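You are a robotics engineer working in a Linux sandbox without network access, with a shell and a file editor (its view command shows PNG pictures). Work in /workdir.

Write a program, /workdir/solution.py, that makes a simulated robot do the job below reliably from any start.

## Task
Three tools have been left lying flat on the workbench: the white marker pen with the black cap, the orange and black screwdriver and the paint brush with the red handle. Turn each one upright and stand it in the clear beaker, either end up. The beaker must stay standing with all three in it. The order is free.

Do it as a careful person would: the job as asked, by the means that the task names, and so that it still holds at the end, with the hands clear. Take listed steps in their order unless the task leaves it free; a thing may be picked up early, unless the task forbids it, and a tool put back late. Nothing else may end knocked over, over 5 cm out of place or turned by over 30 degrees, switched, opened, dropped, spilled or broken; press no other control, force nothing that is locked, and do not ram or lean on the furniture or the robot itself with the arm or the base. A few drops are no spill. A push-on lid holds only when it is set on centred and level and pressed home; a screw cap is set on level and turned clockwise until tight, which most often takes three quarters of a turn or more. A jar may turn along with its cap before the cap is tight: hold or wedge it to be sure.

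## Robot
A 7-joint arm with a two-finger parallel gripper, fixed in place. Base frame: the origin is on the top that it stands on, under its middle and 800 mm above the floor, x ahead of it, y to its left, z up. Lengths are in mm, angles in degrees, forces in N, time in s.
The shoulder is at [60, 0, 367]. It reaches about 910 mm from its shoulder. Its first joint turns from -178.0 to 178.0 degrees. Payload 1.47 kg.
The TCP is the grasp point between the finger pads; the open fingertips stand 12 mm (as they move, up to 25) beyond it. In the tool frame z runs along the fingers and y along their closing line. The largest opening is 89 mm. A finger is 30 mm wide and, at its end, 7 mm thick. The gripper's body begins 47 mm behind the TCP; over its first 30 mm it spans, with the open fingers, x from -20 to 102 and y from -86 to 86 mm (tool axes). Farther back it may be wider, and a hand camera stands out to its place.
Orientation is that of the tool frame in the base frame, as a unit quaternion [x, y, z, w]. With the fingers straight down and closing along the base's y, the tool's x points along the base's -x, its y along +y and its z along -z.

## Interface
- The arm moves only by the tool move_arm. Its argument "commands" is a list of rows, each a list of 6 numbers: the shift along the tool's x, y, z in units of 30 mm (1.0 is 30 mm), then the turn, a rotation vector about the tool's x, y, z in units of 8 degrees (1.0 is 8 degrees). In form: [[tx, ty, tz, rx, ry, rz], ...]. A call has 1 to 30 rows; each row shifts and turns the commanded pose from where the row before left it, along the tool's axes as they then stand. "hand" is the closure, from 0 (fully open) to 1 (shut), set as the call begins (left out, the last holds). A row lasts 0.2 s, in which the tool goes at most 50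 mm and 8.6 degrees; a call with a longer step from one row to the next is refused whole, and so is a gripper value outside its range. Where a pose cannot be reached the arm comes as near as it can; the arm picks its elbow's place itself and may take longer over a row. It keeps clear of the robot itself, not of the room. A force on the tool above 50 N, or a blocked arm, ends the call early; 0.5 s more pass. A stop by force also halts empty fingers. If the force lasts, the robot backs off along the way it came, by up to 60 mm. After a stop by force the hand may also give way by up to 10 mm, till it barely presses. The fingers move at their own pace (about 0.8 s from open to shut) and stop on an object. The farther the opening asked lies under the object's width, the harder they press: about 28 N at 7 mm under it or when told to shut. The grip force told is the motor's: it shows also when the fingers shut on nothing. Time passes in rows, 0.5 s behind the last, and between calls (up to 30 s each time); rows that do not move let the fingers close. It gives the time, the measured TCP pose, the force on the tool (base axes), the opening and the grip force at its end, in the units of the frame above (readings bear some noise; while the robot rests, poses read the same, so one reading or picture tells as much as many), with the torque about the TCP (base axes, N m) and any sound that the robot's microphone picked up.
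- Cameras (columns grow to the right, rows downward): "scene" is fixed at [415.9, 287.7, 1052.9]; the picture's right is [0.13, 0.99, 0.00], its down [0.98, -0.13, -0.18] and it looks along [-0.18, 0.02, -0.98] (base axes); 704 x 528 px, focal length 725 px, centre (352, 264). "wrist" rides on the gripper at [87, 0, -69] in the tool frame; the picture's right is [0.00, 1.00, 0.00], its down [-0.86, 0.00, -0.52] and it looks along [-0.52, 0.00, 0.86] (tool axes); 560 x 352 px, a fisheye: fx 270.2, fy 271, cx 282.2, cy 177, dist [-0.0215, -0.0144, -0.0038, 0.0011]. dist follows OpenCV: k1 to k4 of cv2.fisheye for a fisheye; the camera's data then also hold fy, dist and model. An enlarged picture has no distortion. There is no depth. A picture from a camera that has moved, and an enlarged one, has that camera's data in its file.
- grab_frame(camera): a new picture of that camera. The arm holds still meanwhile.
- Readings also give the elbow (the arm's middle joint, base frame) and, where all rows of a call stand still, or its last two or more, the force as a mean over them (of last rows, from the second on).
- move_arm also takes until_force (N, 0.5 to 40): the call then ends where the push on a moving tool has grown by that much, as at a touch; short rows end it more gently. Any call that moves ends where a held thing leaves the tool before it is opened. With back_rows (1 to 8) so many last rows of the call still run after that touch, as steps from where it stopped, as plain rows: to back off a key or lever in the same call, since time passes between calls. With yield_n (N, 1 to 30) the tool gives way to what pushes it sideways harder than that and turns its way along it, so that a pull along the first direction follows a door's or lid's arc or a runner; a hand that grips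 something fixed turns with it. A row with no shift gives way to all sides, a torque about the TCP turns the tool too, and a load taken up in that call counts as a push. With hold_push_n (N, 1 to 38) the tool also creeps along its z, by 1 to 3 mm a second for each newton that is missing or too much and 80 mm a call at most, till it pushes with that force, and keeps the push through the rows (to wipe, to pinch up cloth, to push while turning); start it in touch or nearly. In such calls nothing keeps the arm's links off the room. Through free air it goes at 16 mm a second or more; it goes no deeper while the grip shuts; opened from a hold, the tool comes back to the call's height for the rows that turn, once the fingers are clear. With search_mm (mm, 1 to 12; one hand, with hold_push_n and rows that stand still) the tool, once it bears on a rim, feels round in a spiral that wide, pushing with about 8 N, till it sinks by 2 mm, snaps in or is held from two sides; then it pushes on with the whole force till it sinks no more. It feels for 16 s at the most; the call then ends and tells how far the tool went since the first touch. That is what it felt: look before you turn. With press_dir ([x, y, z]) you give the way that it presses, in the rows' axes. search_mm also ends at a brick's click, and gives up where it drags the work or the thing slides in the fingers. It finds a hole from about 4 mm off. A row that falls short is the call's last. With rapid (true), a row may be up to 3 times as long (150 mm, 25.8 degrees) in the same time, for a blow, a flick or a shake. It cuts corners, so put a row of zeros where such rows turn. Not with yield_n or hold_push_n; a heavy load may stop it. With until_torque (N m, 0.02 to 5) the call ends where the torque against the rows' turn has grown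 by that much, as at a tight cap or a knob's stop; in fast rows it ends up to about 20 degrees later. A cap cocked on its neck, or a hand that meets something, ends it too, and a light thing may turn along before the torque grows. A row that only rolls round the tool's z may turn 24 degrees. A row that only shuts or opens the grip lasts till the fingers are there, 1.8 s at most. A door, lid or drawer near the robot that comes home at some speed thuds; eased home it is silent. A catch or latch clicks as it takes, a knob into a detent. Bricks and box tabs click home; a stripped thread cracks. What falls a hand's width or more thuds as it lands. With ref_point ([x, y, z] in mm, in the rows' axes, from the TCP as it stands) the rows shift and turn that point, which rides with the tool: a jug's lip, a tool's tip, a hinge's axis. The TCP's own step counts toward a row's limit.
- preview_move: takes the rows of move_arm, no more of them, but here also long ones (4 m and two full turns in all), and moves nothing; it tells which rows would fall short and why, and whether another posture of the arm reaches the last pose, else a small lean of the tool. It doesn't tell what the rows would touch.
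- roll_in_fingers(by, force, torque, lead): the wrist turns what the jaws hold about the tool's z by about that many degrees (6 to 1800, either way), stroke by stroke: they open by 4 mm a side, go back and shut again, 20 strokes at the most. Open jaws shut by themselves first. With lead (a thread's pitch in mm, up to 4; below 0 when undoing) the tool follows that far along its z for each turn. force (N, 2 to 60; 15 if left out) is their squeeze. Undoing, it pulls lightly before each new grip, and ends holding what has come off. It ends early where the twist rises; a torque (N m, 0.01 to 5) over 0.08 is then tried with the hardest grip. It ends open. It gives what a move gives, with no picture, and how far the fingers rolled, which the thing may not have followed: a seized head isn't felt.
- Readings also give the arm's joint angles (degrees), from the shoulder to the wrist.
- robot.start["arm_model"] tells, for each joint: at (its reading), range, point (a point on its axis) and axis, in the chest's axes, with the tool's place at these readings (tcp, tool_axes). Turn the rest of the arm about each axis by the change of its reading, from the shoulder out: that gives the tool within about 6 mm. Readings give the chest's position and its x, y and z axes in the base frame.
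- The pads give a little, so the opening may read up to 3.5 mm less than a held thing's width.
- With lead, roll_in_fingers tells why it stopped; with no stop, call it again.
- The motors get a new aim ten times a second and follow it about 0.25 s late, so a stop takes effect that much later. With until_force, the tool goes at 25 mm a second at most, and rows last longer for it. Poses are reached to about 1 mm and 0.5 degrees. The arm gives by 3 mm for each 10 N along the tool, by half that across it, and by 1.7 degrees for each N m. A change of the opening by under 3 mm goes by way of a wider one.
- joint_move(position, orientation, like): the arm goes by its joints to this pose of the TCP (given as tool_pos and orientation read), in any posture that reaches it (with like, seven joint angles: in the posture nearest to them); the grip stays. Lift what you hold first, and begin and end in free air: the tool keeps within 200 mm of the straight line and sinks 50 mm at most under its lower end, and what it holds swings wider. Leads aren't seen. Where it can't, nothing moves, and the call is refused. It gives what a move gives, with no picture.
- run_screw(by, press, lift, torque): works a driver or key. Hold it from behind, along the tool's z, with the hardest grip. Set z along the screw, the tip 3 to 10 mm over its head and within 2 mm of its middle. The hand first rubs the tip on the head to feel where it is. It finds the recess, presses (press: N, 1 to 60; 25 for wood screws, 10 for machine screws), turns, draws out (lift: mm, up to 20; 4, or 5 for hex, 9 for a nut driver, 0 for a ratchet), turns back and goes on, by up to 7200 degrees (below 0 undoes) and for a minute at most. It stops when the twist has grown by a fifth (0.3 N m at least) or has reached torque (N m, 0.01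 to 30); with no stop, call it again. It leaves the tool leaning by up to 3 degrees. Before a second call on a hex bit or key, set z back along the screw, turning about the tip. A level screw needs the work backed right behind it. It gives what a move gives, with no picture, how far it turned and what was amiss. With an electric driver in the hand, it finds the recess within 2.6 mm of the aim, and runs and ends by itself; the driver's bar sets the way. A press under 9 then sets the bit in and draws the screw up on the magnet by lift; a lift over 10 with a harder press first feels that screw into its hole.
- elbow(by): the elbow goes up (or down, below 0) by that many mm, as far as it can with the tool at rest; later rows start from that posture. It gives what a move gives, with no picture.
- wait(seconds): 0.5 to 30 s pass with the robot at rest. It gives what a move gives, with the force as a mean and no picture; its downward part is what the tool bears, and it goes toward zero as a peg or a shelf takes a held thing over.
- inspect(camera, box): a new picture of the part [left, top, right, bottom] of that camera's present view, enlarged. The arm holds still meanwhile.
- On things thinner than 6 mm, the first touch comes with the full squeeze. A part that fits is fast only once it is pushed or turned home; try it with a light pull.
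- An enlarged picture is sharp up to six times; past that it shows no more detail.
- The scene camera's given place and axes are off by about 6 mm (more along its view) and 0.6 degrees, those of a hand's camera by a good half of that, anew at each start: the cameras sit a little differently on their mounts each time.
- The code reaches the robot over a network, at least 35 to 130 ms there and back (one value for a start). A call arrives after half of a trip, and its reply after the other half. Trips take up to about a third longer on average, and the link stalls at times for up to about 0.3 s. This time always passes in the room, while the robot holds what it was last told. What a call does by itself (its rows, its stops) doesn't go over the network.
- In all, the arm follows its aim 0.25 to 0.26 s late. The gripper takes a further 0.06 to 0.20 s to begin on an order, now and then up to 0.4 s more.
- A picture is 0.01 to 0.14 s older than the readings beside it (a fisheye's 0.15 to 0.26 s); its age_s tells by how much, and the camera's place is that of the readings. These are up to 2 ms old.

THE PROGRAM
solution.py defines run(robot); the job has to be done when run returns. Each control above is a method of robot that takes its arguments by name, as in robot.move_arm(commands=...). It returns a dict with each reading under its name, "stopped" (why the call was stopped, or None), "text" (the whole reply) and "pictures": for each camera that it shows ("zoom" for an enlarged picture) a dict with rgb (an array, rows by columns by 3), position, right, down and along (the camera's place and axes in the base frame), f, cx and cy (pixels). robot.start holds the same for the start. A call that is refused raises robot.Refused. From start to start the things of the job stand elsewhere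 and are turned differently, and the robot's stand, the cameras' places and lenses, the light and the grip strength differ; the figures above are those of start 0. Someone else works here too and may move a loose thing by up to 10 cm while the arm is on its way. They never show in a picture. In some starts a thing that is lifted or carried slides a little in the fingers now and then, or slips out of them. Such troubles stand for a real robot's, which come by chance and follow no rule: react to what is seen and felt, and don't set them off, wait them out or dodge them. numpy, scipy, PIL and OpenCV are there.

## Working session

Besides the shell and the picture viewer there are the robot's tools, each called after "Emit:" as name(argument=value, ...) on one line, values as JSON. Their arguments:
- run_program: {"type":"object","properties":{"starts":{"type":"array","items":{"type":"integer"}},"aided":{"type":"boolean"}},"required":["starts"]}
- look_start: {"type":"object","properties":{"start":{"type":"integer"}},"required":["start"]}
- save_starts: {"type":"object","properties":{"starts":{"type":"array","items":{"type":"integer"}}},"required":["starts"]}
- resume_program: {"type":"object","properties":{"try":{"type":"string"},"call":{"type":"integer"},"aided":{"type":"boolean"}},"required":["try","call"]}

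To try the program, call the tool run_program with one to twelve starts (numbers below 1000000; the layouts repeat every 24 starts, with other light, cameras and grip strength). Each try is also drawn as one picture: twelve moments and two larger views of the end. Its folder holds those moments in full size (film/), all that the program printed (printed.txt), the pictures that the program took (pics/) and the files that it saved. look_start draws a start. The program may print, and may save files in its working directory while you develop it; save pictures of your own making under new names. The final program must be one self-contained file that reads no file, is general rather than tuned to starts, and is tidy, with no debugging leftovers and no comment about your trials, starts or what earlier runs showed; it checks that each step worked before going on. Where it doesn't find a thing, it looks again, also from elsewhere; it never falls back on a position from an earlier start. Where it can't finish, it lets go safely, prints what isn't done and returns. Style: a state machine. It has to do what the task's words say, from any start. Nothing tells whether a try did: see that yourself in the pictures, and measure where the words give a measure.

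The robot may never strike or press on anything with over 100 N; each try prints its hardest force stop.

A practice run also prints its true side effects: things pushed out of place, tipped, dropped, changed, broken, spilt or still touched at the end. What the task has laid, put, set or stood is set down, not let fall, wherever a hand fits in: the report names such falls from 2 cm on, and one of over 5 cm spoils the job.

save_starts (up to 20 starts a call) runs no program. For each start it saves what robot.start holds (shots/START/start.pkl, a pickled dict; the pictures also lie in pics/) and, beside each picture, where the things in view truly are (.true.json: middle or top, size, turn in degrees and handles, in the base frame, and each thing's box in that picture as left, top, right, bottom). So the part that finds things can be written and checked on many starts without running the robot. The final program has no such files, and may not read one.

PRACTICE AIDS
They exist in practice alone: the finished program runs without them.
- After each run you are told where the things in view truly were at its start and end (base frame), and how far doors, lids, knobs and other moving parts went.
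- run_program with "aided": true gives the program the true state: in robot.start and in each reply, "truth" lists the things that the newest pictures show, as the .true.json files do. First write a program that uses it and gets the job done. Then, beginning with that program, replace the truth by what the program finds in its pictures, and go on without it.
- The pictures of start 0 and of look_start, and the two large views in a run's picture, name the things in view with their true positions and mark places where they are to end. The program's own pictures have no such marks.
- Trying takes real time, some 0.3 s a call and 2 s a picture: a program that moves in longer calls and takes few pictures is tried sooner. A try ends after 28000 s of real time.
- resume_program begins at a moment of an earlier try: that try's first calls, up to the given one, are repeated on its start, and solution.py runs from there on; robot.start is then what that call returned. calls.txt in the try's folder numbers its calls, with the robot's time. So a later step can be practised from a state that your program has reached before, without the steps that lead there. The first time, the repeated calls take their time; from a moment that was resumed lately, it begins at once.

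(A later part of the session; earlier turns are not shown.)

```bash
cd /workdir; cat src/00_head.py src/10_vision.py
```

```text
"""Stand the screwdriver, the marker pen and the paint brush in the clear beaker.

Lengths are in mm and angles in degrees. A pose is a position and a 3x3 matrix of axes.
A tool's own frame has its origin at the foot (the end that goes down into the beaker),
x along the tool and y across its width, which is the line the fingers close on.
"""
from collections import Counter, namedtuple
from copy import copy
from itertools import cycle, product

import cv2
import numpy as np
from scipy import ndimage
from scipy.optimize import least_squares
from scipy.spatial.transform import Rotation, Slerp

UP = np.array([0.0, 0.0, 1.0])
RED, ORANGE, DARK, LIGHT, LINE = range(5)    # what marks an edge; LINE is a thin dark line

Pose = namedtuple("Pose", "p R")

# parts: (colour, rings); a ring is (distance from the foot, half width, half thickness).
# rest: heights of the foot and the top when it lies.  grip: where it is held to be stood up.
# balance: where it is held to be laid down elsewhere.  least_room: the gap that it needs all round in the beaker.
Tool = namedtuple("Tool", "name length rest grip balance least_room parts")

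SCREWDRIVER = Tool("screwdriver", 204.0, (18.3, 7.5), 132.0, (57.0, 87.0, 124.0, 32.0), -1.0, (
    (ORANGE, ((0, 7, 7), (1.2, 10.5, 10.3), (3.5, 13.6, 13.2), (8, 15.8, 15), (13, 16.3, 15.5), (18.3, 16.3, 15.5))),
    (DARK, ((18.3, 16.3, 15.5), (54, 16.2, 15.5), (67, 14.8, 14.3), (79, 12.4, 12.4))),
    (ORANGE, ((79, 12.4, 12.4), (87, 12.3, 12.3), (97, 13, 13), (101, 11.3, 11.3), (102.8, 8, 8))),
    (None, ((102.8, 2.9, 2.9), (187.5, 2.9, 2.9))),
    (DARK, ((187.5, 2.9, 2.9), (198, 2.9, 2.9), (204, 1, 1)))))
MARKER = Tool("marker pen", 134.5, (8.3, 8.3), 118.0, (72.0, 95.0, 40.0, 122.0, 12.0), 2.5, (
    (DARK, ((0, 5.5, 5.5), (1, 7.2, 7.2), (3, 8.3, 8.3), (44.6, 8.4, 8.4))),
    (LIGHT, ((44.6, 8, 8), (133, 7.8, 7.8), (134.5, 7, 7)))))
BRUSH = Tool("paint brush", 221.0, (8.5, 8.5), 147.0, (147.0, 79.0, 34.0), 0.5, (
    (RED, ((0, 3, 2), (2, 7, 4.3), (7, 11.8, 6.8), (16, 14.4, 8), (33, 15.5, 8.5), (56, 12.8, 8),
           (73, 10.2, 7), (83, 10, 7), (93, 12.3, 7), (111, 20.3, 7.5), (128.8, 24.5, 8))),
    (None, ((128.8, 25.3, 8.5), (165.5, 25.3, 8.5))),
    (DARK, ((165.5, 25.7, 7.5), (221, 26.7, 7)))))
TOOLS = (SCREWDRIVER, MARKER, BRUSH)    # in the order in which they go in

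RIM_RADIUS = 33.8    # middle of the dark bead round the beaker's mouth
RIM_HEIGHT = 93.5
RING_RADIUS = 24.6   # middle of the dark ring in its floor
RING_HEIGHT = 0.5
BORE_RADIUS = 30.8   # the room inside the beaker
FLOOR_HEIGHT = 3.5


# ---------------------------------------------------------------- geometry

def unit(v):
    v = np.asarray(v, float)
    return v / np.linalg.norm(v, axis=-1, keepdims=True)


def heading(angle):
    """The level unit vector(s) at this angle from the base's x."""
    a = np.radians(angle)
    return np.stack([np.cos(a), np.sin(a), np.zeros_like(a)], -1)


def bearing(v):
    return np.degrees(np.arctan2(v[..., 1], v[..., 0]))


def rotation(vector):
    return Rotation.from_rotvec(vector, degrees=True).as_matrix()


def angle_between(R0, R1):
    return np.degrees(Rotation.from_matrix(R0.T @ R1).magnitude())


def compose(a, b):
    return Pose(a.p + a.R @ b.p, a.R @ b.R)


def inverse(a):
    return Pose(-a.R.T @ a.p, a.R.T)


def stacked(poses):
    return Pose(np.array([pose.p for pose in poses]), np.array([pose.R for pose in poses]))


def shifted(pose, by):
    return Pose(pose.p + by, pose.R)


def along(pose, distance):
    """The point on a tool's axis at this distance from its foot."""
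    return pose.p + np.multiply.outer(distance, pose.R[:, 0])


def displacement(tool, a, b):
    """How far the tool's ends lie apart in two poses."""
    ends = np.array([0, tool.length])
    return np.linalg.norm(along(a, ends) - along(b, ends), axis=1).max()


def lying(tool, middle, angle):
    """A tool's pose on the bench, with its middle over this point and its top toward that angle."""
    x, y = unit(heading(angle) * tool.length + np.diff(tool.rest) * UP), heading(angle + 90)
    foot = np.array([middle[0], middle[1], np.mean(tool.rest)]) - x * tool.length / 2
    return Pose(foot, np.column_stack([x, y, np.cross(x, y)]))


def standing(foot, mouth, side):
    """A tool's pose(s) about the beaker's centre, with its axis through these points (x, y) of the floor
    and of the mouth, and its z toward the angle `side`, from where the hand holds it."""
    foot, mouth = np.insert(foot, 2, FLOOR_HEIGHT, -1), np.insert(mouth, 2, RIM_HEIGHT, -1)
    x = unit(mouth - foot)
    y = unit(np.cross(heading(side), x))
    return Pose(foot, np.stack([x, y, np.cross(x, y)], -1))


def at_mouth(pose):
    """Where (x, y) a standing tool's axis passes the height of the rim."""
    return along(pose, (RIM_HEIGHT - pose.p[2]) / pose.R[2, 0])[:2]


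def climb(merit, samples, scatter):
    """The best row that a random search finds from these. merit(rows, coarse) is called with coarse from 1 to 0."""
    random = np.random.default_rng(0)
    for coarse in (1, 0.6, 0.3, 0.15, 0):
        best = samples[np.argsort(-merit(samples, coarse))[:40]]
        samples = np.vstack([best, random.normal(np.repeat(best, 15, 0), scatter * coarse)])
    return best[0]


def half_width(tool, distance, thickness=False):
    rings = np.vstack([rings for _, rings in tool.parts])
    return np.interp(distance, rings[:, 0], rings[:, 2 if thickness else 1])


# ---------------------------------------------------------------- pictures

SURE, LIKELY = 0.62, 0.42    # qualities of a fit: a find anywhere, and a find near where the thing was expected
FAIR, FAINT = 0.3, 0.2       # enough to confirm the beaker's place: in plain view, and past a held tool
PLAIN_LENGTH = 160.0         # of a held or standing tool, only this much from the foot up is looked at


class View:
    """A picture, its camera, and a map of how strongly each colour shows in it."""

    def __init__(self, picture, correction=None):
        self.picture = picture
        axes = np.column_stack([picture["right"], picture["down"], picture["along"]])
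        self.nominal = Pose(np.array(picture["position"], float), axes)
        self.camera = self.nominal if correction is None else compose(self.nominal, correction)
        self.blockers = []    # sets of spheres (centres, radii) that hide what is behind them
        self.rgb = picture["rgb"].astype(np.float32)
        red, green, blue = cv2.GaussianBlur(self.rgb, (0, 0), 0.7).transpose(2, 0, 1)
        grey = (red + green + blue) / 3
        level = grey / max(np.percentile(grey, 85), 60)
        hue = (green - blue) / np.maximum(red - blue, 10)
        warmth = np.clip(((red - np.minimum(green, blue)) / (red + 25) - 0.14) / 0.3, 0, 1)
        orange = np.clip((hue - 0.22) / 0.1, 0, 1)
        self.maps = np.dstack([
            warmth * (1 - orange),
            warmth * orange * np.clip((0.72 - hue) / 0.1, 0, 1),
            np.clip((0.6 - np.maximum(red, green) / np.maximum(grey, 1) * level) / 0.35, 0, 1),
            np.log(level + 0.1)]).astype(np.float32)

    def project(self, points, camera=None):
        camera, lens = camera or self.camera, self.picture
        x, y, z = np.moveaxis((points - camera.p) @ camera.R, -1, 0)
        if lens.get("model") == "fisheye":
            radius = np.hypot(x, y) + 1e-9
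            off = np.minimum(np.arctan2(radius, z), 1.4)
            scale = off * (1 + sum(k * off ** (2 * i + 2) for i, k in enumerate(lens["dist"]))) / radius
        else:
            scale = 1 / np.maximum(z, 1e-3)
        return np.stack([lens["cx"] + lens["f"] * scale * x,
                         lens["cy"] + lens.get("fy", lens["f"]) * scale * y], -1) - 0.5

    def shows(self, pixels):
        height, width = self.rgb.shape[:2]
        return ((pixels >= 0) & (pixels <= [width - 1, height - 1])).all(-1)

    def behind(self, blockers):
        """The same view, with more things in the way."""
        view = copy(self)
        view.blockers = self.blockers + list(blockers)
        return view

    def sees(self, points):
        """Which points are in the picture and not hidden."""
        seen = self.shows(self.project(points))
        distance = np.linalg.norm(points - self.camera.p, axis=1, keepdims=True)
        for centres, radii in self.blockers:
            offsets = centres - self.camera.p
            depth = (points - self.camera.p) @ offsets.T / distance
            seen &= ~(((offsets ** 2).sum(1) - depth ** 2 < radii ** 2) & (depth > 0) & (depth < distance)).any(1)
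        return seen

    def silhouette(self, spheres, margin):
        """A mask of the picture's parts that these sets of spheres cover."""
        mask = np.zeros(self.rgb.shape[:2], np.uint8)
        for centres, radii in spheres:
            depth = np.maximum((centres - self.camera.p) @ self.camera.R[:, 2], radii)
            for pixel, size in zip(self.project(centres), (radii + margin) * self.picture["f"] / depth):
                cv2.circle(mask, tuple(np.rint(pixel).astype(int).tolist()), int(size), 1, -1)
        return mask

    def sample(self, pixels, image=None):
        pixels = np.clip(pixels, -10, 5000).astype(np.float32)
        return cv2.remap(self.maps if image is None else image, pixels[..., 0], pixels[..., 1],
                         cv2.INTER_LINEAR, borderMode=cv2.BORDER_REPLICATE)

    def aim(self):
        """The point of the bench plane in the middle of the picture."""
        lens = self.picture
        height, width = self.rgb.shape[:2]
        ray = self.camera.R @ [width / 2 - lens["cx"], height / 2 - lens["cy"], lens["f"]]
        return self.camera.p - ray * self.camera.p[2] / min(ray[2], -1e-3)


def level_grid(middle, reach, step, height):
    offsets = np.arange(-reach, reach + step / 2, step)
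    x, y = np.meshgrid(middle[0] + offsets, middle[1] + offsets, indexing="ij")
    return np.dstack([x, y, np.full_like(x, height)])


def peaks(score, spacing, count):
    """Indices of the highest local maxima."""
    tops = np.argwhere((score == ndimage.maximum_filter(score, spacing)) & (score > 0.02))
    return [tuple(i) for i in tops[np.argsort(-score[tuple(tops.T)])][:count]]


def outline(tool, pose, eye):
    """Points, outward directions and colours of a tool's visible edges, in its own frame."""
    eye = pose.R.T @ (eye - pose.p)
    side = unit(np.cross([1.0, 0, 0], eye))
    angles = np.radians(np.arange(0, 360, 7.5))
    edges = []
    for colour, rings in tool.parts:
        if colour is None:
            continue
        rings = np.array(rings, float)
        first, last = rings[0, 0], rings[-1, 0]
        s = np.union1d(rings[:, 0], np.linspace(first, last, int((last - first) / 3) + 1))
        a, b = np.interp(s, rings[:, 0], rings[:, 1]), np.interp(s, rings[:, 0], rings[:, 2])
        skin = np.dstack(np.broadcast_arrays(s[:, None], np.outer(a, np.cos(angles)), np.outer(b, np.sin(angles))))
        rays = unit(skin - eye)
        across, slope = rays @ side, np.gradient(a, s)
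        for i in np.flatnonzero((s > first + 2) & (s < last - 2) & (np.abs(slope) < 0.7)):
            for sign in (-1, 1):
                edges.append((skin[i, np.argmax(sign * across[i])], sign * side - [slope[i], 0, 0], colour))
        for ring, sign in ((0, -1), (-1, 1)):
            neighbour = half_width(tool, s[ring] + sign * 0.5)
            covered = 0 < s[ring] < tool.length - 2 and neighbour > 0.7 * a[ring]
            if covered:
                usable = np.zeros(across.shape, bool)
                usable[ring] = skin[ring, :, 1:] @ eye[1:] > 0
            else:
                usable = np.repeat((np.abs(s - s[ring]) < 10)[:, None], len(angles), 1)
            span = np.abs(across[usable]).max()
            for share in np.linspace(-0.6, 0.6, 3 if a[ring] < 3 else 7):
                near = usable & (np.abs(across - share * span) < 0.1 * span)
                if near.any():
                    edges.append((skin[near][np.argmax(sign * rays[near][:, 0])], [sign, 0, 0], colour))
    points, normals, colours = zip(*edges)
    return np.array(points), unit(normals), np.array(colours)


def contrast(inner, middle, outer, colours):
    """How well samples across an edge fit its kind; 1 is a clear edge."""
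    step = np.where(colours == LIGHT, np.abs(inner - outer) / 0.12, (inner - outer) / 0.6)
    return np.where(colours == LINE, (np.minimum(inner, outer) - middle) / 0.25, step)


def search_edges(view, points, normals, colours, reach):
    """Looks along each normal for its edge.

    Gives the pixels found, the normals in the picture (mm per pixel) and each edge's strength (0 to 1).
    """
    pixels = view.project(points)
    per_mm = view.project(points + 0.1 * normals) * 10 - pixels * 10
    size = np.linalg.norm(per_mm, axis=1) + 1e-6
    step = max(0.15, 0.4 / np.median(size))
    span = int(round(max(1.2, 1.5 / np.median(size)) / step))
    count = int(reach / step) + 1
    offsets = np.arange(-count - 3 * span, count + 3 * span + 1) * step
    lines = view.sample(pixels[:, None] + offsets[:, None] * per_mm[:, None])
    profile = lines[np.arange(len(points)), :, np.minimum(colours, LIGHT)]
    profile = ndimage.gaussian_filter1d(profile, span * (0.7 if colours[0] == LINE else 0.5), axis=1)
    at = np.arange(3 * span, len(offsets) - 3 * span)
    apart = int(2.6 * span) if colours[0] == LINE else span
    response = contrast(profile[:, at - apart], profile[:, at], profile[:, at + apart], colours[:, None])
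    best = np.argmax((response * (1 - 0.3 * (offsets[at] / (count * step)) ** 2))[:, 1:-1], 1) + 1
    before, peak, after = (response[np.arange(len(points)), best + by] for by in (-1, 0, 1))
    between = np.clip((after - before) / np.maximum(4 * peak - 2 * before - 2 * after, 1e-6), -1, 1)
    distance = offsets[at][best] + between * step
    return pixels + distance[:, None] * per_mm, per_mm / size[:, None] ** 2, np.clip(peak, 0, 1)


def misfit(view, points, found, camera=None):
    """How far (mm) these points lie from the edges found for them."""
    pixels, normals, _ = found
    return ((view.project(points, camera) - pixels) * normals).sum(1)


def soften(errors, scale):
    """Residuals that make least squares give little weight to outliers."""
    return np.sign(errors) * np.sqrt(np.log1p((errors / scale) ** 2))


def fit_tool(views, tool, pose, spread, pivot=0.0, reaches=(8, 4, 2), upto=np.inf):
    """Moves the tool's model onto its edges in the pictures. Gives the pose and how well it fits (0 to 1).

    spread: the uncertainty of the first pose as shifts along and turns about the tool's axes (0: fixed),
    turning about the point `pivot` on its axis. Only edges nearer to the foot than `upto` count.
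    """
    spread = np.array(spread, float)
    free = spread > 0
    centre = np.array([pivot, 0, 0])

    def moved(change):
        full = np.zeros(6)
        full[free] = change
        R = rotation(full[3:])
        return compose(pose, Pose(full[:3] + centre - R @ centre, R))

    def errors(change):
        now = moved(change)
        return np.concatenate([misfit(view, now.p + points @ now.R.T, found) for view, points, _, found in edges])

    change = np.zeros(free.sum())
    for reach in reaches:
        now, edges = moved(change), []
        for view in views:
            points, normals, colours = outline(tool, now, view.camera.p)
            keep = (points[:, 0] < upto) & view.sees(now.p + points @ now.R.T)
            if keep.sum() >= 10:
                points, normals, colours = points[keep], normals[keep], colours[keep]
                edges.append((view, points, colours,
                              search_edges(view, now.p + points @ now.R.T, normals @ now.R.T, colours, reach)))
        if not edges:
            return pose, 0.0
        strength = np.concatenate([found[2] for *_, found in edges])
        change = least_squares(lambda c: np.r_[strength * soften(errors(c), reach / 3), c / spread[free]],
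                               change, max_nfev=12).x
    colours = np.concatenate([colours for _, _, colours, _ in edges])
    good = strength * (np.abs(errors(change)) < 1.8)
    return moved(change), float(np.mean([good[colours == c].mean() ** 0.5 for c in set(colours)]) ** 2)


def fit_lying(view, tool, guess, reaches):
    """As fit_tool, for a tool on the bench, where a light part must also stand out from its own shadow."""
    pose, quality = fit_tool([view], tool, guess, (20, 20, 0, 0, 0, 15), tool.length / 2, reaches)
    for rings in (rings for colour, rings in tool.parts if colour == LIGHT):
        axis = along(pose, np.linspace(rings[0][0] + 5, rings[-1][0] - 5, 20))
        lines = axis + np.outer([-10, 0, 10], pose.R[:, 1])[:, None]
        left, middle, right = view.sample(view.project(lines))[..., LIGHT]
        quality *= min(0.4 + np.mean(middle > np.maximum(left, right) + 0.03), 1)
    return pose, quality


def find_lying(view, tool, middle, reach):
    """Likely poses of a tool lying within reach of a point, best first, each with its quality."""
    step = 2.5
    grid = level_grid(middle, reach + tool.length / 2, step, tool.rest[0])
    pixels = view.project(grid)
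    maps = view.sample(pixels) * view.shows(pixels)[..., None]
    cells = level_grid((0, 0), step * np.ceil(tool.length / 2 / step + 4), step, 0)
    colours = {colour for colour, _ in tool.parts} - {None, LIGHT}
    best, turned = np.zeros(grid.shape[:2], np.float32), np.zeros(grid.shape[:2])
    for angle in range(0, 360, 6):
        s, off = cells @ heading(angle) + tool.length / 2, np.abs(cells @ heading(angle + 90))
        body = off < half_width(tool, s)
        scores = []
        for colour in colours:
            inside = body & np.any([(s > r[0][0]) & (s < r[-1][0]) for c, r in tool.parts if c == colour], 0)
            around = ndimage.binary_dilation(inside, iterations=3) & ~inside
            scores.append(cv2.filter2D(maps[..., colour], -1, inside / inside.sum() - around / around.sum()))
        score = np.min(scores, 0)
        turned[score > best], best = angle, np.maximum(best, score)
    found = []
    for index in peaks(best, 9, 12 if len(colours) == 1 else 4):
        if best[index] < 0.2:
            break
        start = lying(tool, grid[index], turned[index])
        guesses = [start]
        if len(colours) == 1:
            cap = along(start, 22.0)
            guesses = [lying(tool, cap + heading(turned[index] + by) * (tool.length / 2 - 22), turned[index] + by)
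                       for by in (-6, 0, 6, 174, 180, 186)]
        found.append(max((fit_lying(view, tool, guess, (6, 3)) for guess in guesses), key=lambda fit: fit[1]))
    return sorted(found, key=lambda fit: -fit[1])


def beaker_edges(view, centre, reach):
    """The visible points of the beaker's rim and floor ring, about its centre, and the lines found near them."""
    angles = np.r_[np.arange(0, 360, 4.0), np.arange(0, 360, 6.0)]
    on_rim = (np.arange(len(angles)) < 90)[:, None]
    points = np.where(on_rim, RIM_RADIUS * heading(angles) + RIM_HEIGHT * UP,
                      RING_RADIUS * heading(angles) + RING_HEIGHT * UP)
    seen = view.sees(centre + points)
    if seen.sum() < 30:
        return None
    points = points[seen]
    normals = unit(np.cross(heading(angles[seen] + 90), centre + points - view.camera.p))
    return points, search_edges(view, centre + points, normals, np.full(len(points), LINE), reach)


def fit_beaker(views, centre, reaches=(6, 3, 2), contents=()):
    """Moves the beaker's model onto its dark rings in the pictures. Gives its centre and how well it fits.

    contents: sets of spheres, about the beaker's centre, that hide parts of it.
    """
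    def errors(place):
        return np.concatenate([misfit(view, np.r_[place, 0] + points, found) for view, (points, found) in edges])

    views = [view.behind((centre + points, radii) for points, radii in contents) for view in views]
    for reach in reaches:
        edges = [(view, seen) for view in views if (seen := beaker_edges(view, centre, reach))]
        if not edges:
            return centre, 0.0
        strength = np.concatenate([found[2] for _, (_, found) in edges])
        centre = np.r_[least_squares(lambda c: strength * soften(errors(c), reach / 3), centre[:2], max_nfev=12).x, 0]
    return centre, float(strength @ (np.abs(errors(centre[:2])) < 1.5) / max(len(strength), 70))


def find_beaker(view, middle, reach, contents=()):
    """Likely centres of the beaker within reach of a point, best first, each with its quality."""
    step = 1.25
    light = cv2.GaussianBlur(view.maps[..., LIGHT], (0, 0), 0.6)
    radius = np.linalg.norm(level_grid((0, 0), 45, step, 0), axis=2)
    score = 0
    for ring, height, weight in ((RIM_RADIUS, RIM_HEIGHT, 0.65), (RING_RADIUS, RING_HEIGHT, 0.35)):
        grid = level_grid(middle, reach + 40, step, height)
        pixels = view.project(grid)
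        lines = cv2.morphologyEx(view.sample(pixels, light), cv2.MORPH_BLACKHAT,
                                 cv2.getStructuringElement(cv2.MORPH_ELLIPSE, (7, 7)))
        lines = np.clip(lines / 0.3, 0, 1) * view.shows(pixels).astype(np.float32)
        off = np.abs(radius - ring)
        on, beside = off < 1.3, (off > 3) & (off < 7)
        score += weight * cv2.filter2D(lines, -1, on / on.sum() - beside / beside.sum())
    fits = [fit_beaker([view], grid[index] * [1, 1, 0], (3, 2), contents) for index in peaks(score, 15, 5)]
    return sorted(fits, key=lambda fit: -fit[1])


def likeness(views, tool, typical, poses, depth):
    """For many poses near a typical one: how well the tool's outline shows, probing `depth` to each side of it."""
    scores = []
    for view in views:
        points, normals, colours = outline(tool, typical, view.camera.p)
        keep = (points[:, 0] < PLAIN_LENGTH) & view.sees(typical.p + points @ typical.R.T)
        points, normals, colours = points[keep], normals[keep], colours[keep]
        if not keep.any():
            continue
        inner, outer = (view.sample(view.project(poses.p[:, None] + probes @ poses.R.transpose(0, 2, 1)))
                        [:, np.arange(len(points)), colours]
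                        for probes in (points - depth * normals, points + depth * normals))
        score = np.clip(contrast(inner, inner, outer, colours) * np.where(colours == LIGHT, 0.4, 1), -0.3, 1)
        scores.append(score * np.where(np.abs(normals[:, 0]) > 0.9, 1.5, 0.8))
    return np.hstack(scores).mean(1) if scores else np.zeros(len(poses.p))


def find_held(view, tool, gripped, last, pinch):
    """The pose and quality of a tool in the fingers.

    It was `gripped` at the distance `pinch` from its foot and seen `last`; it may have slid and swung since.
    """
    def poses(moves):
        R = rotation(np.insert(moves[:, 1:], 0, 0, 1))
        p = np.outer(pinch + moves[:, 0], [1, 0, 0]) - pinch * R[:, :, 0]
        return Pose(gripped.p + p @ gripped.R.T, gripped.R @ R)

    def merit(moves, coarse):
        change = np.abs(moves - known) @ [0.004, 0.004, 0.01]
        return likeness([view], tool, last, poses(moves), 1 + 2.5 * coarse) - np.minimum(change, 0.05 + change / 4)

    since = compose(inverse(gripped), last)
    known = np.r_[along(since, pinch)[0] - pinch, Rotation.from_matrix(since.R).as_rotvec(degrees=True)[1:]]
    random = np.random.default_rng(0)
    moves = np.vstack([random.normal(known, 1, (200, 3)), random.uniform((-25, -45, -3), (25, 15, 3), (3000, 3))])
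    guess = poses(climb(merit, moves, np.array([1.5, 1.2, 0.5]))[None])
    return fit_tool([view], tool, Pose(guess.p[0], guess.R[0]), (3, 0.7, 0, 0, 2, 1), pinch, (3, 2), PLAIN_LENGTH)


def find_standing(views, tool, beaker, expected):
    """A tool's pose about the centre of the beaker that it stands in, and its quality."""
    def poses(lines):
        return shifted(standing(lines[..., :2], lines[..., 2:], bearing(expected.R[:, 2])), beaker)

    def merit(lines, coarse):
        inside = (np.linalg.norm(lines.reshape(-1, 2, 2), axis=2) < wall).all(1)
        score = likeness(views, tool, poses(np.zeros(4)), poses(lines), 1.5 + 2 * coarse)
        return score + inside - np.linalg.norm(lines - known, axis=1) / 400

    wall = BORE_RADIUS + 2 - half_width(tool, np.array([8.0, RIM_HEIGHT - 10]), thickness=True)
    known = np.r_[expected.p[:2], at_mouth(expected)]
    random = np.random.default_rng(0)
    lines = np.vstack([random.normal(known, 3, (300, 4)), random.uniform(-1, 1, (3000, 4)) * np.repeat(wall, 2)])
    pose, quality = fit_tool(views, tool, poses(climb(merit, lines, 2.5)), (1.5, 2, 2, 25 * (tool is BRUSH), 2, 2),
                             50.0, (3, 2), PLAIN_LENGTH)
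    return shifted(pose, -beaker), quality
```

```bash
cd /workdir; cat src/15_eyes.py src/20_bench.py src/30_arm.py
```

```text
class Eyes:
    """The two cameras, each with the correction that has been found for its mounting."""

    def __init__(self, robot):
        self.robot = robot
        self.scene_shift = np.zeros(3)
        self.wrist_correction = None

    def scene(self):
        view = View(self.robot.grab_frame(camera="scene")["pictures"]["scene"])
        view.camera = shifted(view.camera, self.scene_shift)
        return view

    def wrist(self, size):
        """The middle of the wrist camera's view, `size` pixels square, enlarged."""
        box = [280 - size // 2, 175 - size // 2, 280 + size // 2, 175 + size // 2]
        return View(self.robot.inspect(camera="wrist", box=box)["pictures"]["zoom"], self.wrist_correction)

    def calibrate(self, views, centres):
        """Finds the wrist camera's mounting from views of the beaker. Gives the beaker's centre, or None."""
        def mounting(x):
            return Pose(x[2:5], rotation(x[5:]))

        def errors(x):
            return np.concatenate([misfit(view, np.r_[x[:2], 0] + points, found, compose(view.nominal, mounting(x)))
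                                   for view, (points, found) in zip(views, edges)])

        x, spread = np.r_[np.mean(centres, 0)[:2], np.zeros(6)], np.array([3, 3, 5, 0.25, 0.25, 0.25])
        for reach, scale in ((3, 4), (3, 1), (2, 0.6)):
            edges = [beaker_edges(view, centre, reach) for view, centre in zip(views, centres)]
            if None in edges:
                return None
            weight = np.concatenate([found[2] for _, found in edges]) ** 2
            x = least_squares(lambda x: np.r_[weight * soften(errors(x), scale), x[2:] / spread], x).x
            centres = [np.r_[x[:2], 0]] * len(views)
            for view in views:
                view.camera = compose(view.nominal, mounting(x))
        if np.abs(x[2:] / spread).max() > 4.5 or np.average(np.abs(errors(x)) < 1, weights=weight) < 0.7:
            return None
        self.wrist_correction = mounting(x)
        return centres[0]


class BenchMap:
    """Where the bench is bare and where other things stand on it, as seen in one picture.

    `known` are sets of spheres that cover the job's own things; these count as bare bench.
    """
    STEP = 3.0
    CLUTTER_HEIGHT = 62.0

    def __init__(self, view, known):
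        self.grid = level_grid((100, 0), 900, self.STEP, 0.0)
        self.origin = self.grid[0, 0, :2]
        pixels = view.project(self.grid)
        seen = view.shows(pixels) & (view.sample(pixels, view.silhouette(view.blockers, 0)) == 0)
        colour = np.log(view.sample(pixels, cv2.GaussianBlur(view.rgb, (0, 0), 1.0)) + 15)
        slope = np.hypot(ndimage.sobel(colour, 0), ndimage.sobel(colour, 1)).max(2) / 32
        smooth = ndimage.binary_opening((slope < 0.025) & seen)

        covered = (view.sample(pixels, view.silhouette(known, 12)) > 0) & seen
        border = ndimage.binary_dilation(covered, iterations=4) & smooth & ~covered

        regions, count = ndimage.label(smooth & ~covered)
        labels = np.arange(count + 1)
        light = colour.mean(2)
        level = np.percentile(light[border], 60) if border.any() else np.inf
        beside = np.bincount(regions[border & (light > level - 0.3)], minlength=count + 1)
        bright = ndimage.mean(light, regions, labels) > level - 0.35
        bench = ((beside > 15) & bright & (labels > 0))[regions]
        floor = ((np.bincount(regions.ravel()) * self.STEP ** 2 > 60000) & ~bright & (labels > 0))[regions]
        floor = ndimage.binary_closing(floor, iterations=8) & ~bench
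        nearest = ndimage.distance_transform_edt(~(bench | floor), return_distances=False, return_indices=True)
        bare = bench | covered & bench[tuple(nearest)]
        self.bare = bare | ndimage.binary_fill_holes(bare) & (light > level - 0.35) & ~ndimage.binary_opening(
            ~bare, iterations=4)
        strange = (colour.min(2) < level - 0.7) & seen & ~(self.bare | floor | covered)
        self.clutter = ndimage.binary_opening(strange, iterations=2)
        self.room = ndimage.distance_transform_edt(self.bare) * self.STEP
        top = np.zeros(seen.shape, np.uint8)
        solid = cv2.findNonZero(np.uint8(ndimage.binary_opening(self.bare, iterations=5)))
        if solid is not None:
            cv2.fillConvexPoly(top, cv2.convexHull(solid), 1)
        self.inland = (ndimage.distance_transform_edt(top) - ndimage.distance_transform_edt(top == 0)) * self.STEP
        self.to_clutter = ndimage.distance_transform_edt(~self.clutter) * self.STEP

    def look_up(self, field, points):
        cells = np.clip(np.rint((points[..., :2] - self.origin) / self.STEP).astype(int), 0, len(field) - 1)
        return field[cells[..., 0], cells[..., 1]]


def tool_balls(tool, pose):
    """A row of spheres that covers a tool: centres and radii."""
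    s = np.linspace(8, tool.length - 6, int(tool.length / 16))
    return along(pose, s), half_width(tool, s) + 1


def beaker_balls(centre):
    heights = np.linspace(0, RIM_HEIGHT, 6)
    return centre + np.outer(heights, UP), np.full(len(heights), RIM_RADIUS + 4)


# ---------------------------------------------------------------- the arm

CAMERA = np.array([87.0, 0.0, -69.0])    # the wrist camera's place in the hand's frame
CAMERA_LEAN = 31.0                       # the hand's lean at which that camera looks straight down
FULL_OPENING = 89.0


def finger_reach(opening):
    """How far the fingertips stand beyond the TCP."""
    return float(np.interp(opening, (0, 22, 44, 67, 89), (25.4, 25.3, 23.7, 19.5, 12.0)))


def hand_axes(direction, lean):
    """Fingers down, closing across `direction`, the wrist leaning that way and the camera on the other side."""
    sin, cos = np.sin(np.radians(lean)), np.cos(np.radians(lean))
    x, z = sin * UP - cos * direction, -cos * UP - sin * direction
    return np.column_stack([x, np.cross(z, x), z])


def hand_balls(opening):
    """Spheres (x, y, z, radius) that cover the hand, its camera and the last link."""
    half = opening / 2
    middle = [(*CAMERA, 24), (70, 0, -95, 12), (50, 0, -120, 12), (0, 0, -65, 24), (0, 0, -125, 42),
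              (0, 0, -165, 45), (0, 0, -205, 48), (0, 0, -247, 52), (0, 0, -275, 48)]
    side = np.array([(0, 35, -65, 24), (0, 25, -95, 32), (0, half / 2 + 42, -45, 20), (0, half + 14, -25, 17),
                     (0, half + 5, -3, 12), (8, half + 3, 16, 6), (-8, half + 3, 16, 6)])
    return np.vstack([middle, side, side * [1, -1, 1, 1]])


def hand_in_view(hand, opening):
    """The spheres (centres, radii) of the gripper that the wrist camera has before it."""
    balls = hand_balls(opening)
    balls = balls[(balls[:, 2] > -70) & (balls[:, 0] < 20)]
    return hand.p + balls[:, :3] @ hand.R.T, balls[:, 3]


class Kinematics:
    """Forward and inverse kinematics for many postures at once, with the elbow kept up."""
    LOW = np.array([-165, -90, -175, 10, -130, 10, -170])
    HIGH = np.array([165, 100, 175, 175, 130, 165, 170])

    def __init__(self, start):
        model, chest = start["arm_model"], np.array(start["chest position"], float)
        self.at = np.array(model["at"], float)
        self.axes = unit(model["axis"])
        self.points = np.array(model["point"], float) + chest
        self.tcp = Pose(np.array(model["tcp"], float) + chest, np.array(model["tool_axes"], float).T)
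        self.shoulder = self.points[0] * [1, 1, 0]

    def forward(self, q):
        """The hand's poses, and a point on each joint's axis and that axis."""
        R, shift = np.tile(np.eye(3), (len(q), 1, 1)), np.zeros((len(q), 3))
        points, axes = [], []
        for point, axis, change in zip(self.points, self.axes, (q - self.at).T):
            points.append(R @ point + shift)
            axes.append(R @ axis)
            R = R @ rotation(np.outer(change, axis))
            shift = points[-1] - R @ point
        return Pose(R @ self.tcp.p + shift, R @ self.tcp.R), np.stack(points, 1), np.stack(axes, 1)

    def solve(self, poses, near=None):
        """Postures for these poses, and how many degrees each stays inside the easy range (below 0: not)."""
        p, R = poses
        if near is None:
            q = np.tile([0.0, 10, 0, 100, 0, 80, 0], (len(p), 1))
            q[:, 0] = bearing(p - 250 * R[:, :, 2] - self.shoulder)
            twist = self.forward(q)[0].R.transpose(0, 2, 1) @ R
            q[:, 6] = np.degrees(np.arctan2(twist[:, 1, 0] - twist[:, 0, 1], twist[:, 0, 0] + twist[:, 1, 1]))
        else:
            q = near.copy()
        free = [0, 1, 3, 4, 5, 6]
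        for _ in range(22 if near is None else 7):
            hand, points, axes = self.forward(q)
            error = np.hstack([(p - hand.p) / 300, Rotation.from_matrix(R @ hand.R.transpose(0, 2, 1)).as_rotvec()])
            J = np.concatenate([np.cross(axes, hand.p[:, None] - points) / 300, axes], 2)[:, free]
            step = np.linalg.solve(J @ J.transpose(0, 2, 1) + 1e-3 * np.eye(6), J @ error[..., None])[..., 0]
            q[:, free] += np.degrees(step / np.maximum(1, np.abs(step).max(1, keepdims=True) / 0.4))
        q = (q + 180) % 360 - 180 if near is None else q
        margin = np.minimum(q - self.LOW, self.HIGH - q).min(1)
        return q, np.where(np.linalg.norm(error, axis=1) < 0.002, margin, -180)

    def posture(self, pose):
        """As solve, for a single pose."""
        (q,), (margin,) = self.solve(stacked([pose]))
        return q, margin

    def body(self, q):
        """Spheres (centres, radii) that cover the whole arm in one posture."""
        hand, (points,), (axes,) = self.forward(q[None])
        shoulder, elbow, wrist, flange = points[[1, 3, 4, 6]]
        aside = -70 * axes[5]    # the forearm bends that way
        links = ((self.shoulder, shoulder, 65), (shoulder, elbow, 95), (elbow, wrist, 60),
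                 (elbow + aside, wrist + aside, 50), (wrist - aside / 2, flange, 70), (flange, hand.p[0], 65))
        return (np.vstack([np.linspace(start, end, 7) for start, end, _ in links]),
                np.repeat([radius for *_, radius in links], 7))


class Surroundings:
    """What the arm must keep clear of: its own stand, the bench, the clutter on it and the job's things."""
    PLATE_MIDDLE, PLATE_HALF = np.array([0, 45, 0]), np.array([140, 175, 100])
    POSTS = ((60, 0, 72, 430), (-95, 175, 35, 1500))    # x, y, radius, top: the arm's foot and the camera's pole

    def __init__(self, kinematics, bench=None, beaker=None, things=()):
        self.kinematics, self.bench, self.things = kinematics, bench, list(things)
        self.posts = self.POSTS + (() if beaker is None else ((*beaker[:2], RIM_RADIUS + 4, RIM_HEIGHT + 2),))

    def balls(self, q, opening, load=None):
        """Centres and radii of spheres that cover the hand, the forearm and the load, for each posture."""
        hand, points, axes = self.kinematics.forward(q)
        riding = hand_balls(opening) if load is None else np.vstack([hand_balls(opening), np.column_stack(load)])
        wrist, forearm, pin = points[:, 5], axes[:, 4], axes[:, 5]
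        arm = np.stack([wrist, wrist + 65 * pin, wrist - 65 * pin, wrist - 100 * forearm, wrist - 200 * forearm], 1)
        centres = hand.p[:, None] + riding[:, :3] @ hand.R.transpose(0, 2, 1)
        return np.concatenate([centres, arm], 1), np.r_[riding[:, 3], 55, 50, 50, 60, 60]

    def clearance(self, q, opening, load=None, on_bench=False):
        """The least gap for each posture. With on_bench, the fingers and the load may touch the bench."""
        centres, radii = self.balls(q, opening, load)
        x, y, z = np.moveaxis(centres, 2, 0)
        gaps = [np.linalg.norm(np.maximum(np.abs(centres - self.PLATE_MIDDLE) - self.PLATE_HALF, 0), axis=2)]
        gaps += [np.hypot(np.maximum(np.hypot(x - px, y - py) - radius, 0), np.maximum(z - top, 0))
                 for px, py, radius, top in self.posts]
        gaps += [(np.linalg.norm(centres[:, :, None] - points, axis=3) - sizes).min(2) for points, sizes in self.things]
        if self.bench is not None:
            gaps.append(np.hypot(self.bench.look_up(self.bench.to_clutter, centres),
                                 np.maximum(z - self.bench.CLUTTER_HEIGHT, 0)))
        if not on_bench:
            gaps.append(z)
        return (np.min(gaps, 0) - radii).min(1)

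    def rate(self, plans, opening, load=None, on_bench=False):
        """For lists of poses that are run through in turn: the least joint margin and the least gap of each."""
        q, margin = self.kinematics.solve(stacked([pose for plan in plans for pose in plan]))
        gap = self.clearance(q, opening, load, on_bench)
        jump = np.abs(np.diff(q.reshape(len(plans), -1, 7), axis=1)).max((1, 2), initial=0)
        return np.where(jump < 90, margin.reshape(len(plans), -1).min(1), -180), gap.reshape(len(plans), -1).min(1)

    def allows(self, pose):
        """Whether the empty hand can easily be there."""
        (margin,), (gap,) = self.rate([[pose]], FULL_OPENING)
        return margin > 0 and gap > 10

    def route(self, start, goal, opening, load=None):
        """The hand's poses on a clear way between two postures, or None. A load is kept low and over the bench.

        The hand turns as it does when the joints move evenly. It rises at either end and on the way as needed.
        """
        count = int(np.abs(goal - start).max() / 3) + 3
        share = np.pad(np.linspace(0, 1, count), 4, "edge")
        rise = np.pad(np.ones(count), 4, "linear_ramp")
        even = start + np.outer(share, goal - start)
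        p, R = self.kinematics.forward(even)[0]
        straight = p[0] + np.outer(share, p[-1] - p[0])
        lifts = np.array([rise * (first + (last - first) * share) + middle * np.sin(np.pi * share)
                          for first, last, middle in product((0, 40, 90, 170), (0, 40, 120), (0, 50, 130))])
        ways = np.vstack([base + lifts[..., None] * UP for base in (p, straight)])
        q, margin = self.kinematics.solve(Pose(ways.reshape(-1, 3), np.tile(R, (len(ways), 1, 1))),
                                          np.tile(even, (len(ways), 1)))
        gap = self.clearance(q, opening, load).reshape(len(ways), -1)
        q, margin = q.reshape(len(ways), -1, 7), margin.reshape(len(ways), -1).min(1)

        def needed(most, slope):
            """So much room is asked for, but less near an end that is itself close to something."""
            return np.minimum(most, np.minimum(*(gap[0, end] - 4 + slope * np.abs(q - even[end]).max(2)
                                                 for end in (0, -1))))

        cost = 10 * np.maximum(needed(28, 0.7) - gap, 0).max(1) + np.tile(lifts.mean(1), 2) + 4 * np.maximum(-margin, 0)
        if load is None:
            cost[len(lifts):] += 20
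        else:
            inland = self.bench.look_up(self.bench.inland, ways + R @ load[0].mean(0))
            cost += ways[..., 2].mean(1) / 2 + 2 * np.maximum(70 - inland, 0).mean(1)
        usable = ((gap > needed(4, 0.2)).all(1) & (margin > min(margin[0], 0) - 4)
                  & (np.abs(np.diff(q, axis=1)).max((1, 2)) < 20))
        if not usable.any():
            return None
        return [Pose(*pose) for pose in zip(ways[np.argmin(np.where(usable, cost, np.inf))], R)]


class Blocked(Exception):
    """The arm did not get where it was sent."""


class Dropped(Exception):
    """The tool has left the fingers."""


class Arm:
    """The robot's calls, in terms of poses in the base frame."""

    def __init__(self, robot):
        self.robot, self.reading = robot, robot.start
        self.kinematics = Kinematics(robot.start)
        self.least_width = None    # while a tool is held: the opening under which it is gone

    @property
    def pose(self):
        return Pose(np.array(self.reading["tool_pos"], float),
                    Rotation.from_quat(self.reading["orientation"]).as_matrix())

    @property
    def posture(self):
        return np.array(self.reading["joint angles"], float)

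    @property
    def opening(self):
        return self.reading["gripper_width"]

    def _take(self, reading):
        self.reading = reading
        stopped = reading.get("stopped")
        if self.least_width is not None and (self.opening < self.least_width or "left the tool" in (stopped or "")):
            self.least_width = None
            raise Dropped
        return stopped

    def _rows(self, poses, step, turn):
        """Rows through these poses, in steps of about equal size."""
        p, R = stacked([self.pose, *poses])
        R = Rotation.from_matrix(R)
        effort = np.maximum(np.linalg.norm(np.diff(p, axis=0), axis=1) / step,
                            np.degrees((R[:-1].inv() * R[1:]).magnitude()) / turn)
        clock = np.r_[0, np.cumsum(effort + 1e-6)]
        ticks = np.linspace(0, clock[-1], int(clock[-1]) + 2)
        p, R = np.column_stack([np.interp(ticks, clock, c) for c in p.T]), Slerp(clock, R)(ticks)
        return np.hstack([R[:-1].inv().apply(np.diff(p, axis=0)) / 30,
                          (R[:-1].inv() * R[1:]).as_rotvec(degrees=True) / 8]).tolist()

    def follow(self, poses, step=35.0, turn=7.0, opening=None, touch=None):
        """Runs through the poses. With `touch` (N) it may end early at a touch, and tells whether it did."""
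        options = {} if opening is None else {"hand": float(np.clip(1 - opening / FULL_OPENING, 0, 1))}
        if touch is not None:
            options["until_force"] = touch
        rows = self._rows(poses, step, turn)
        for first in range(0, len(rows), 30):
            stopped = self._take(self.robot.move_arm(commands=rows[first:first + 30], **options))
            if stopped and touch is not None:
                return True
            if stopped:
                raise Blocked(stopped)
        if np.linalg.norm(self.pose.p - poses[-1].p) > 12 or angle_between(self.pose.R, poses[-1].R) > 4:
            raise Blocked("the arm fell short")
        return False

    def settle(self, pose):
        """Takes out what error a move has left."""
        for _ in range(3):
            if np.linalg.norm(self.pose.p - pose.p) < 0.6 and angle_between(self.pose.R, pose.R) < 0.3:
                return
            self.follow([pose], 10, 3)

    def travel(self, goal, surroundings, opening=None, load=None, step=45.0, turn=8.0):
        """Goes to a pose in free air by a clear way."""
        there, margin = self.kinematics.posture(goal)
        if margin < -4:
            raise Blocked("out of reach")
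        here = self.kinematics.solve(stacked([self.pose]), self.posture[None])[0][0]
        way = surroundings.route(here, there, max(self.opening, opening or 0), load)
        if way is None:
            raise Blocked("no clear way")
        self.follow(way + [goal], step, turn, opening)
        if np.abs(self.posture - there).max() > 25 and load is None:
            self.swing(goal, there)

    def swing(self, goal, posture):
        """Goes by the joints, which also puts the elbow where it is wanted."""
        stopped = self._take(self.robot.joint_move(
            position=goal.p.tolist(), orientation=Rotation.from_matrix(goal.R).as_quat().tolist(),
            like=posture.tolist()))
        if stopped:
            raise Blocked(stopped)

    def rest(self):
        self._take(self.robot.wait(seconds=0.5))

    def set_fingers(self, opening):
        self.least_width = None
        self.follow([self.pose], opening=opening)
```

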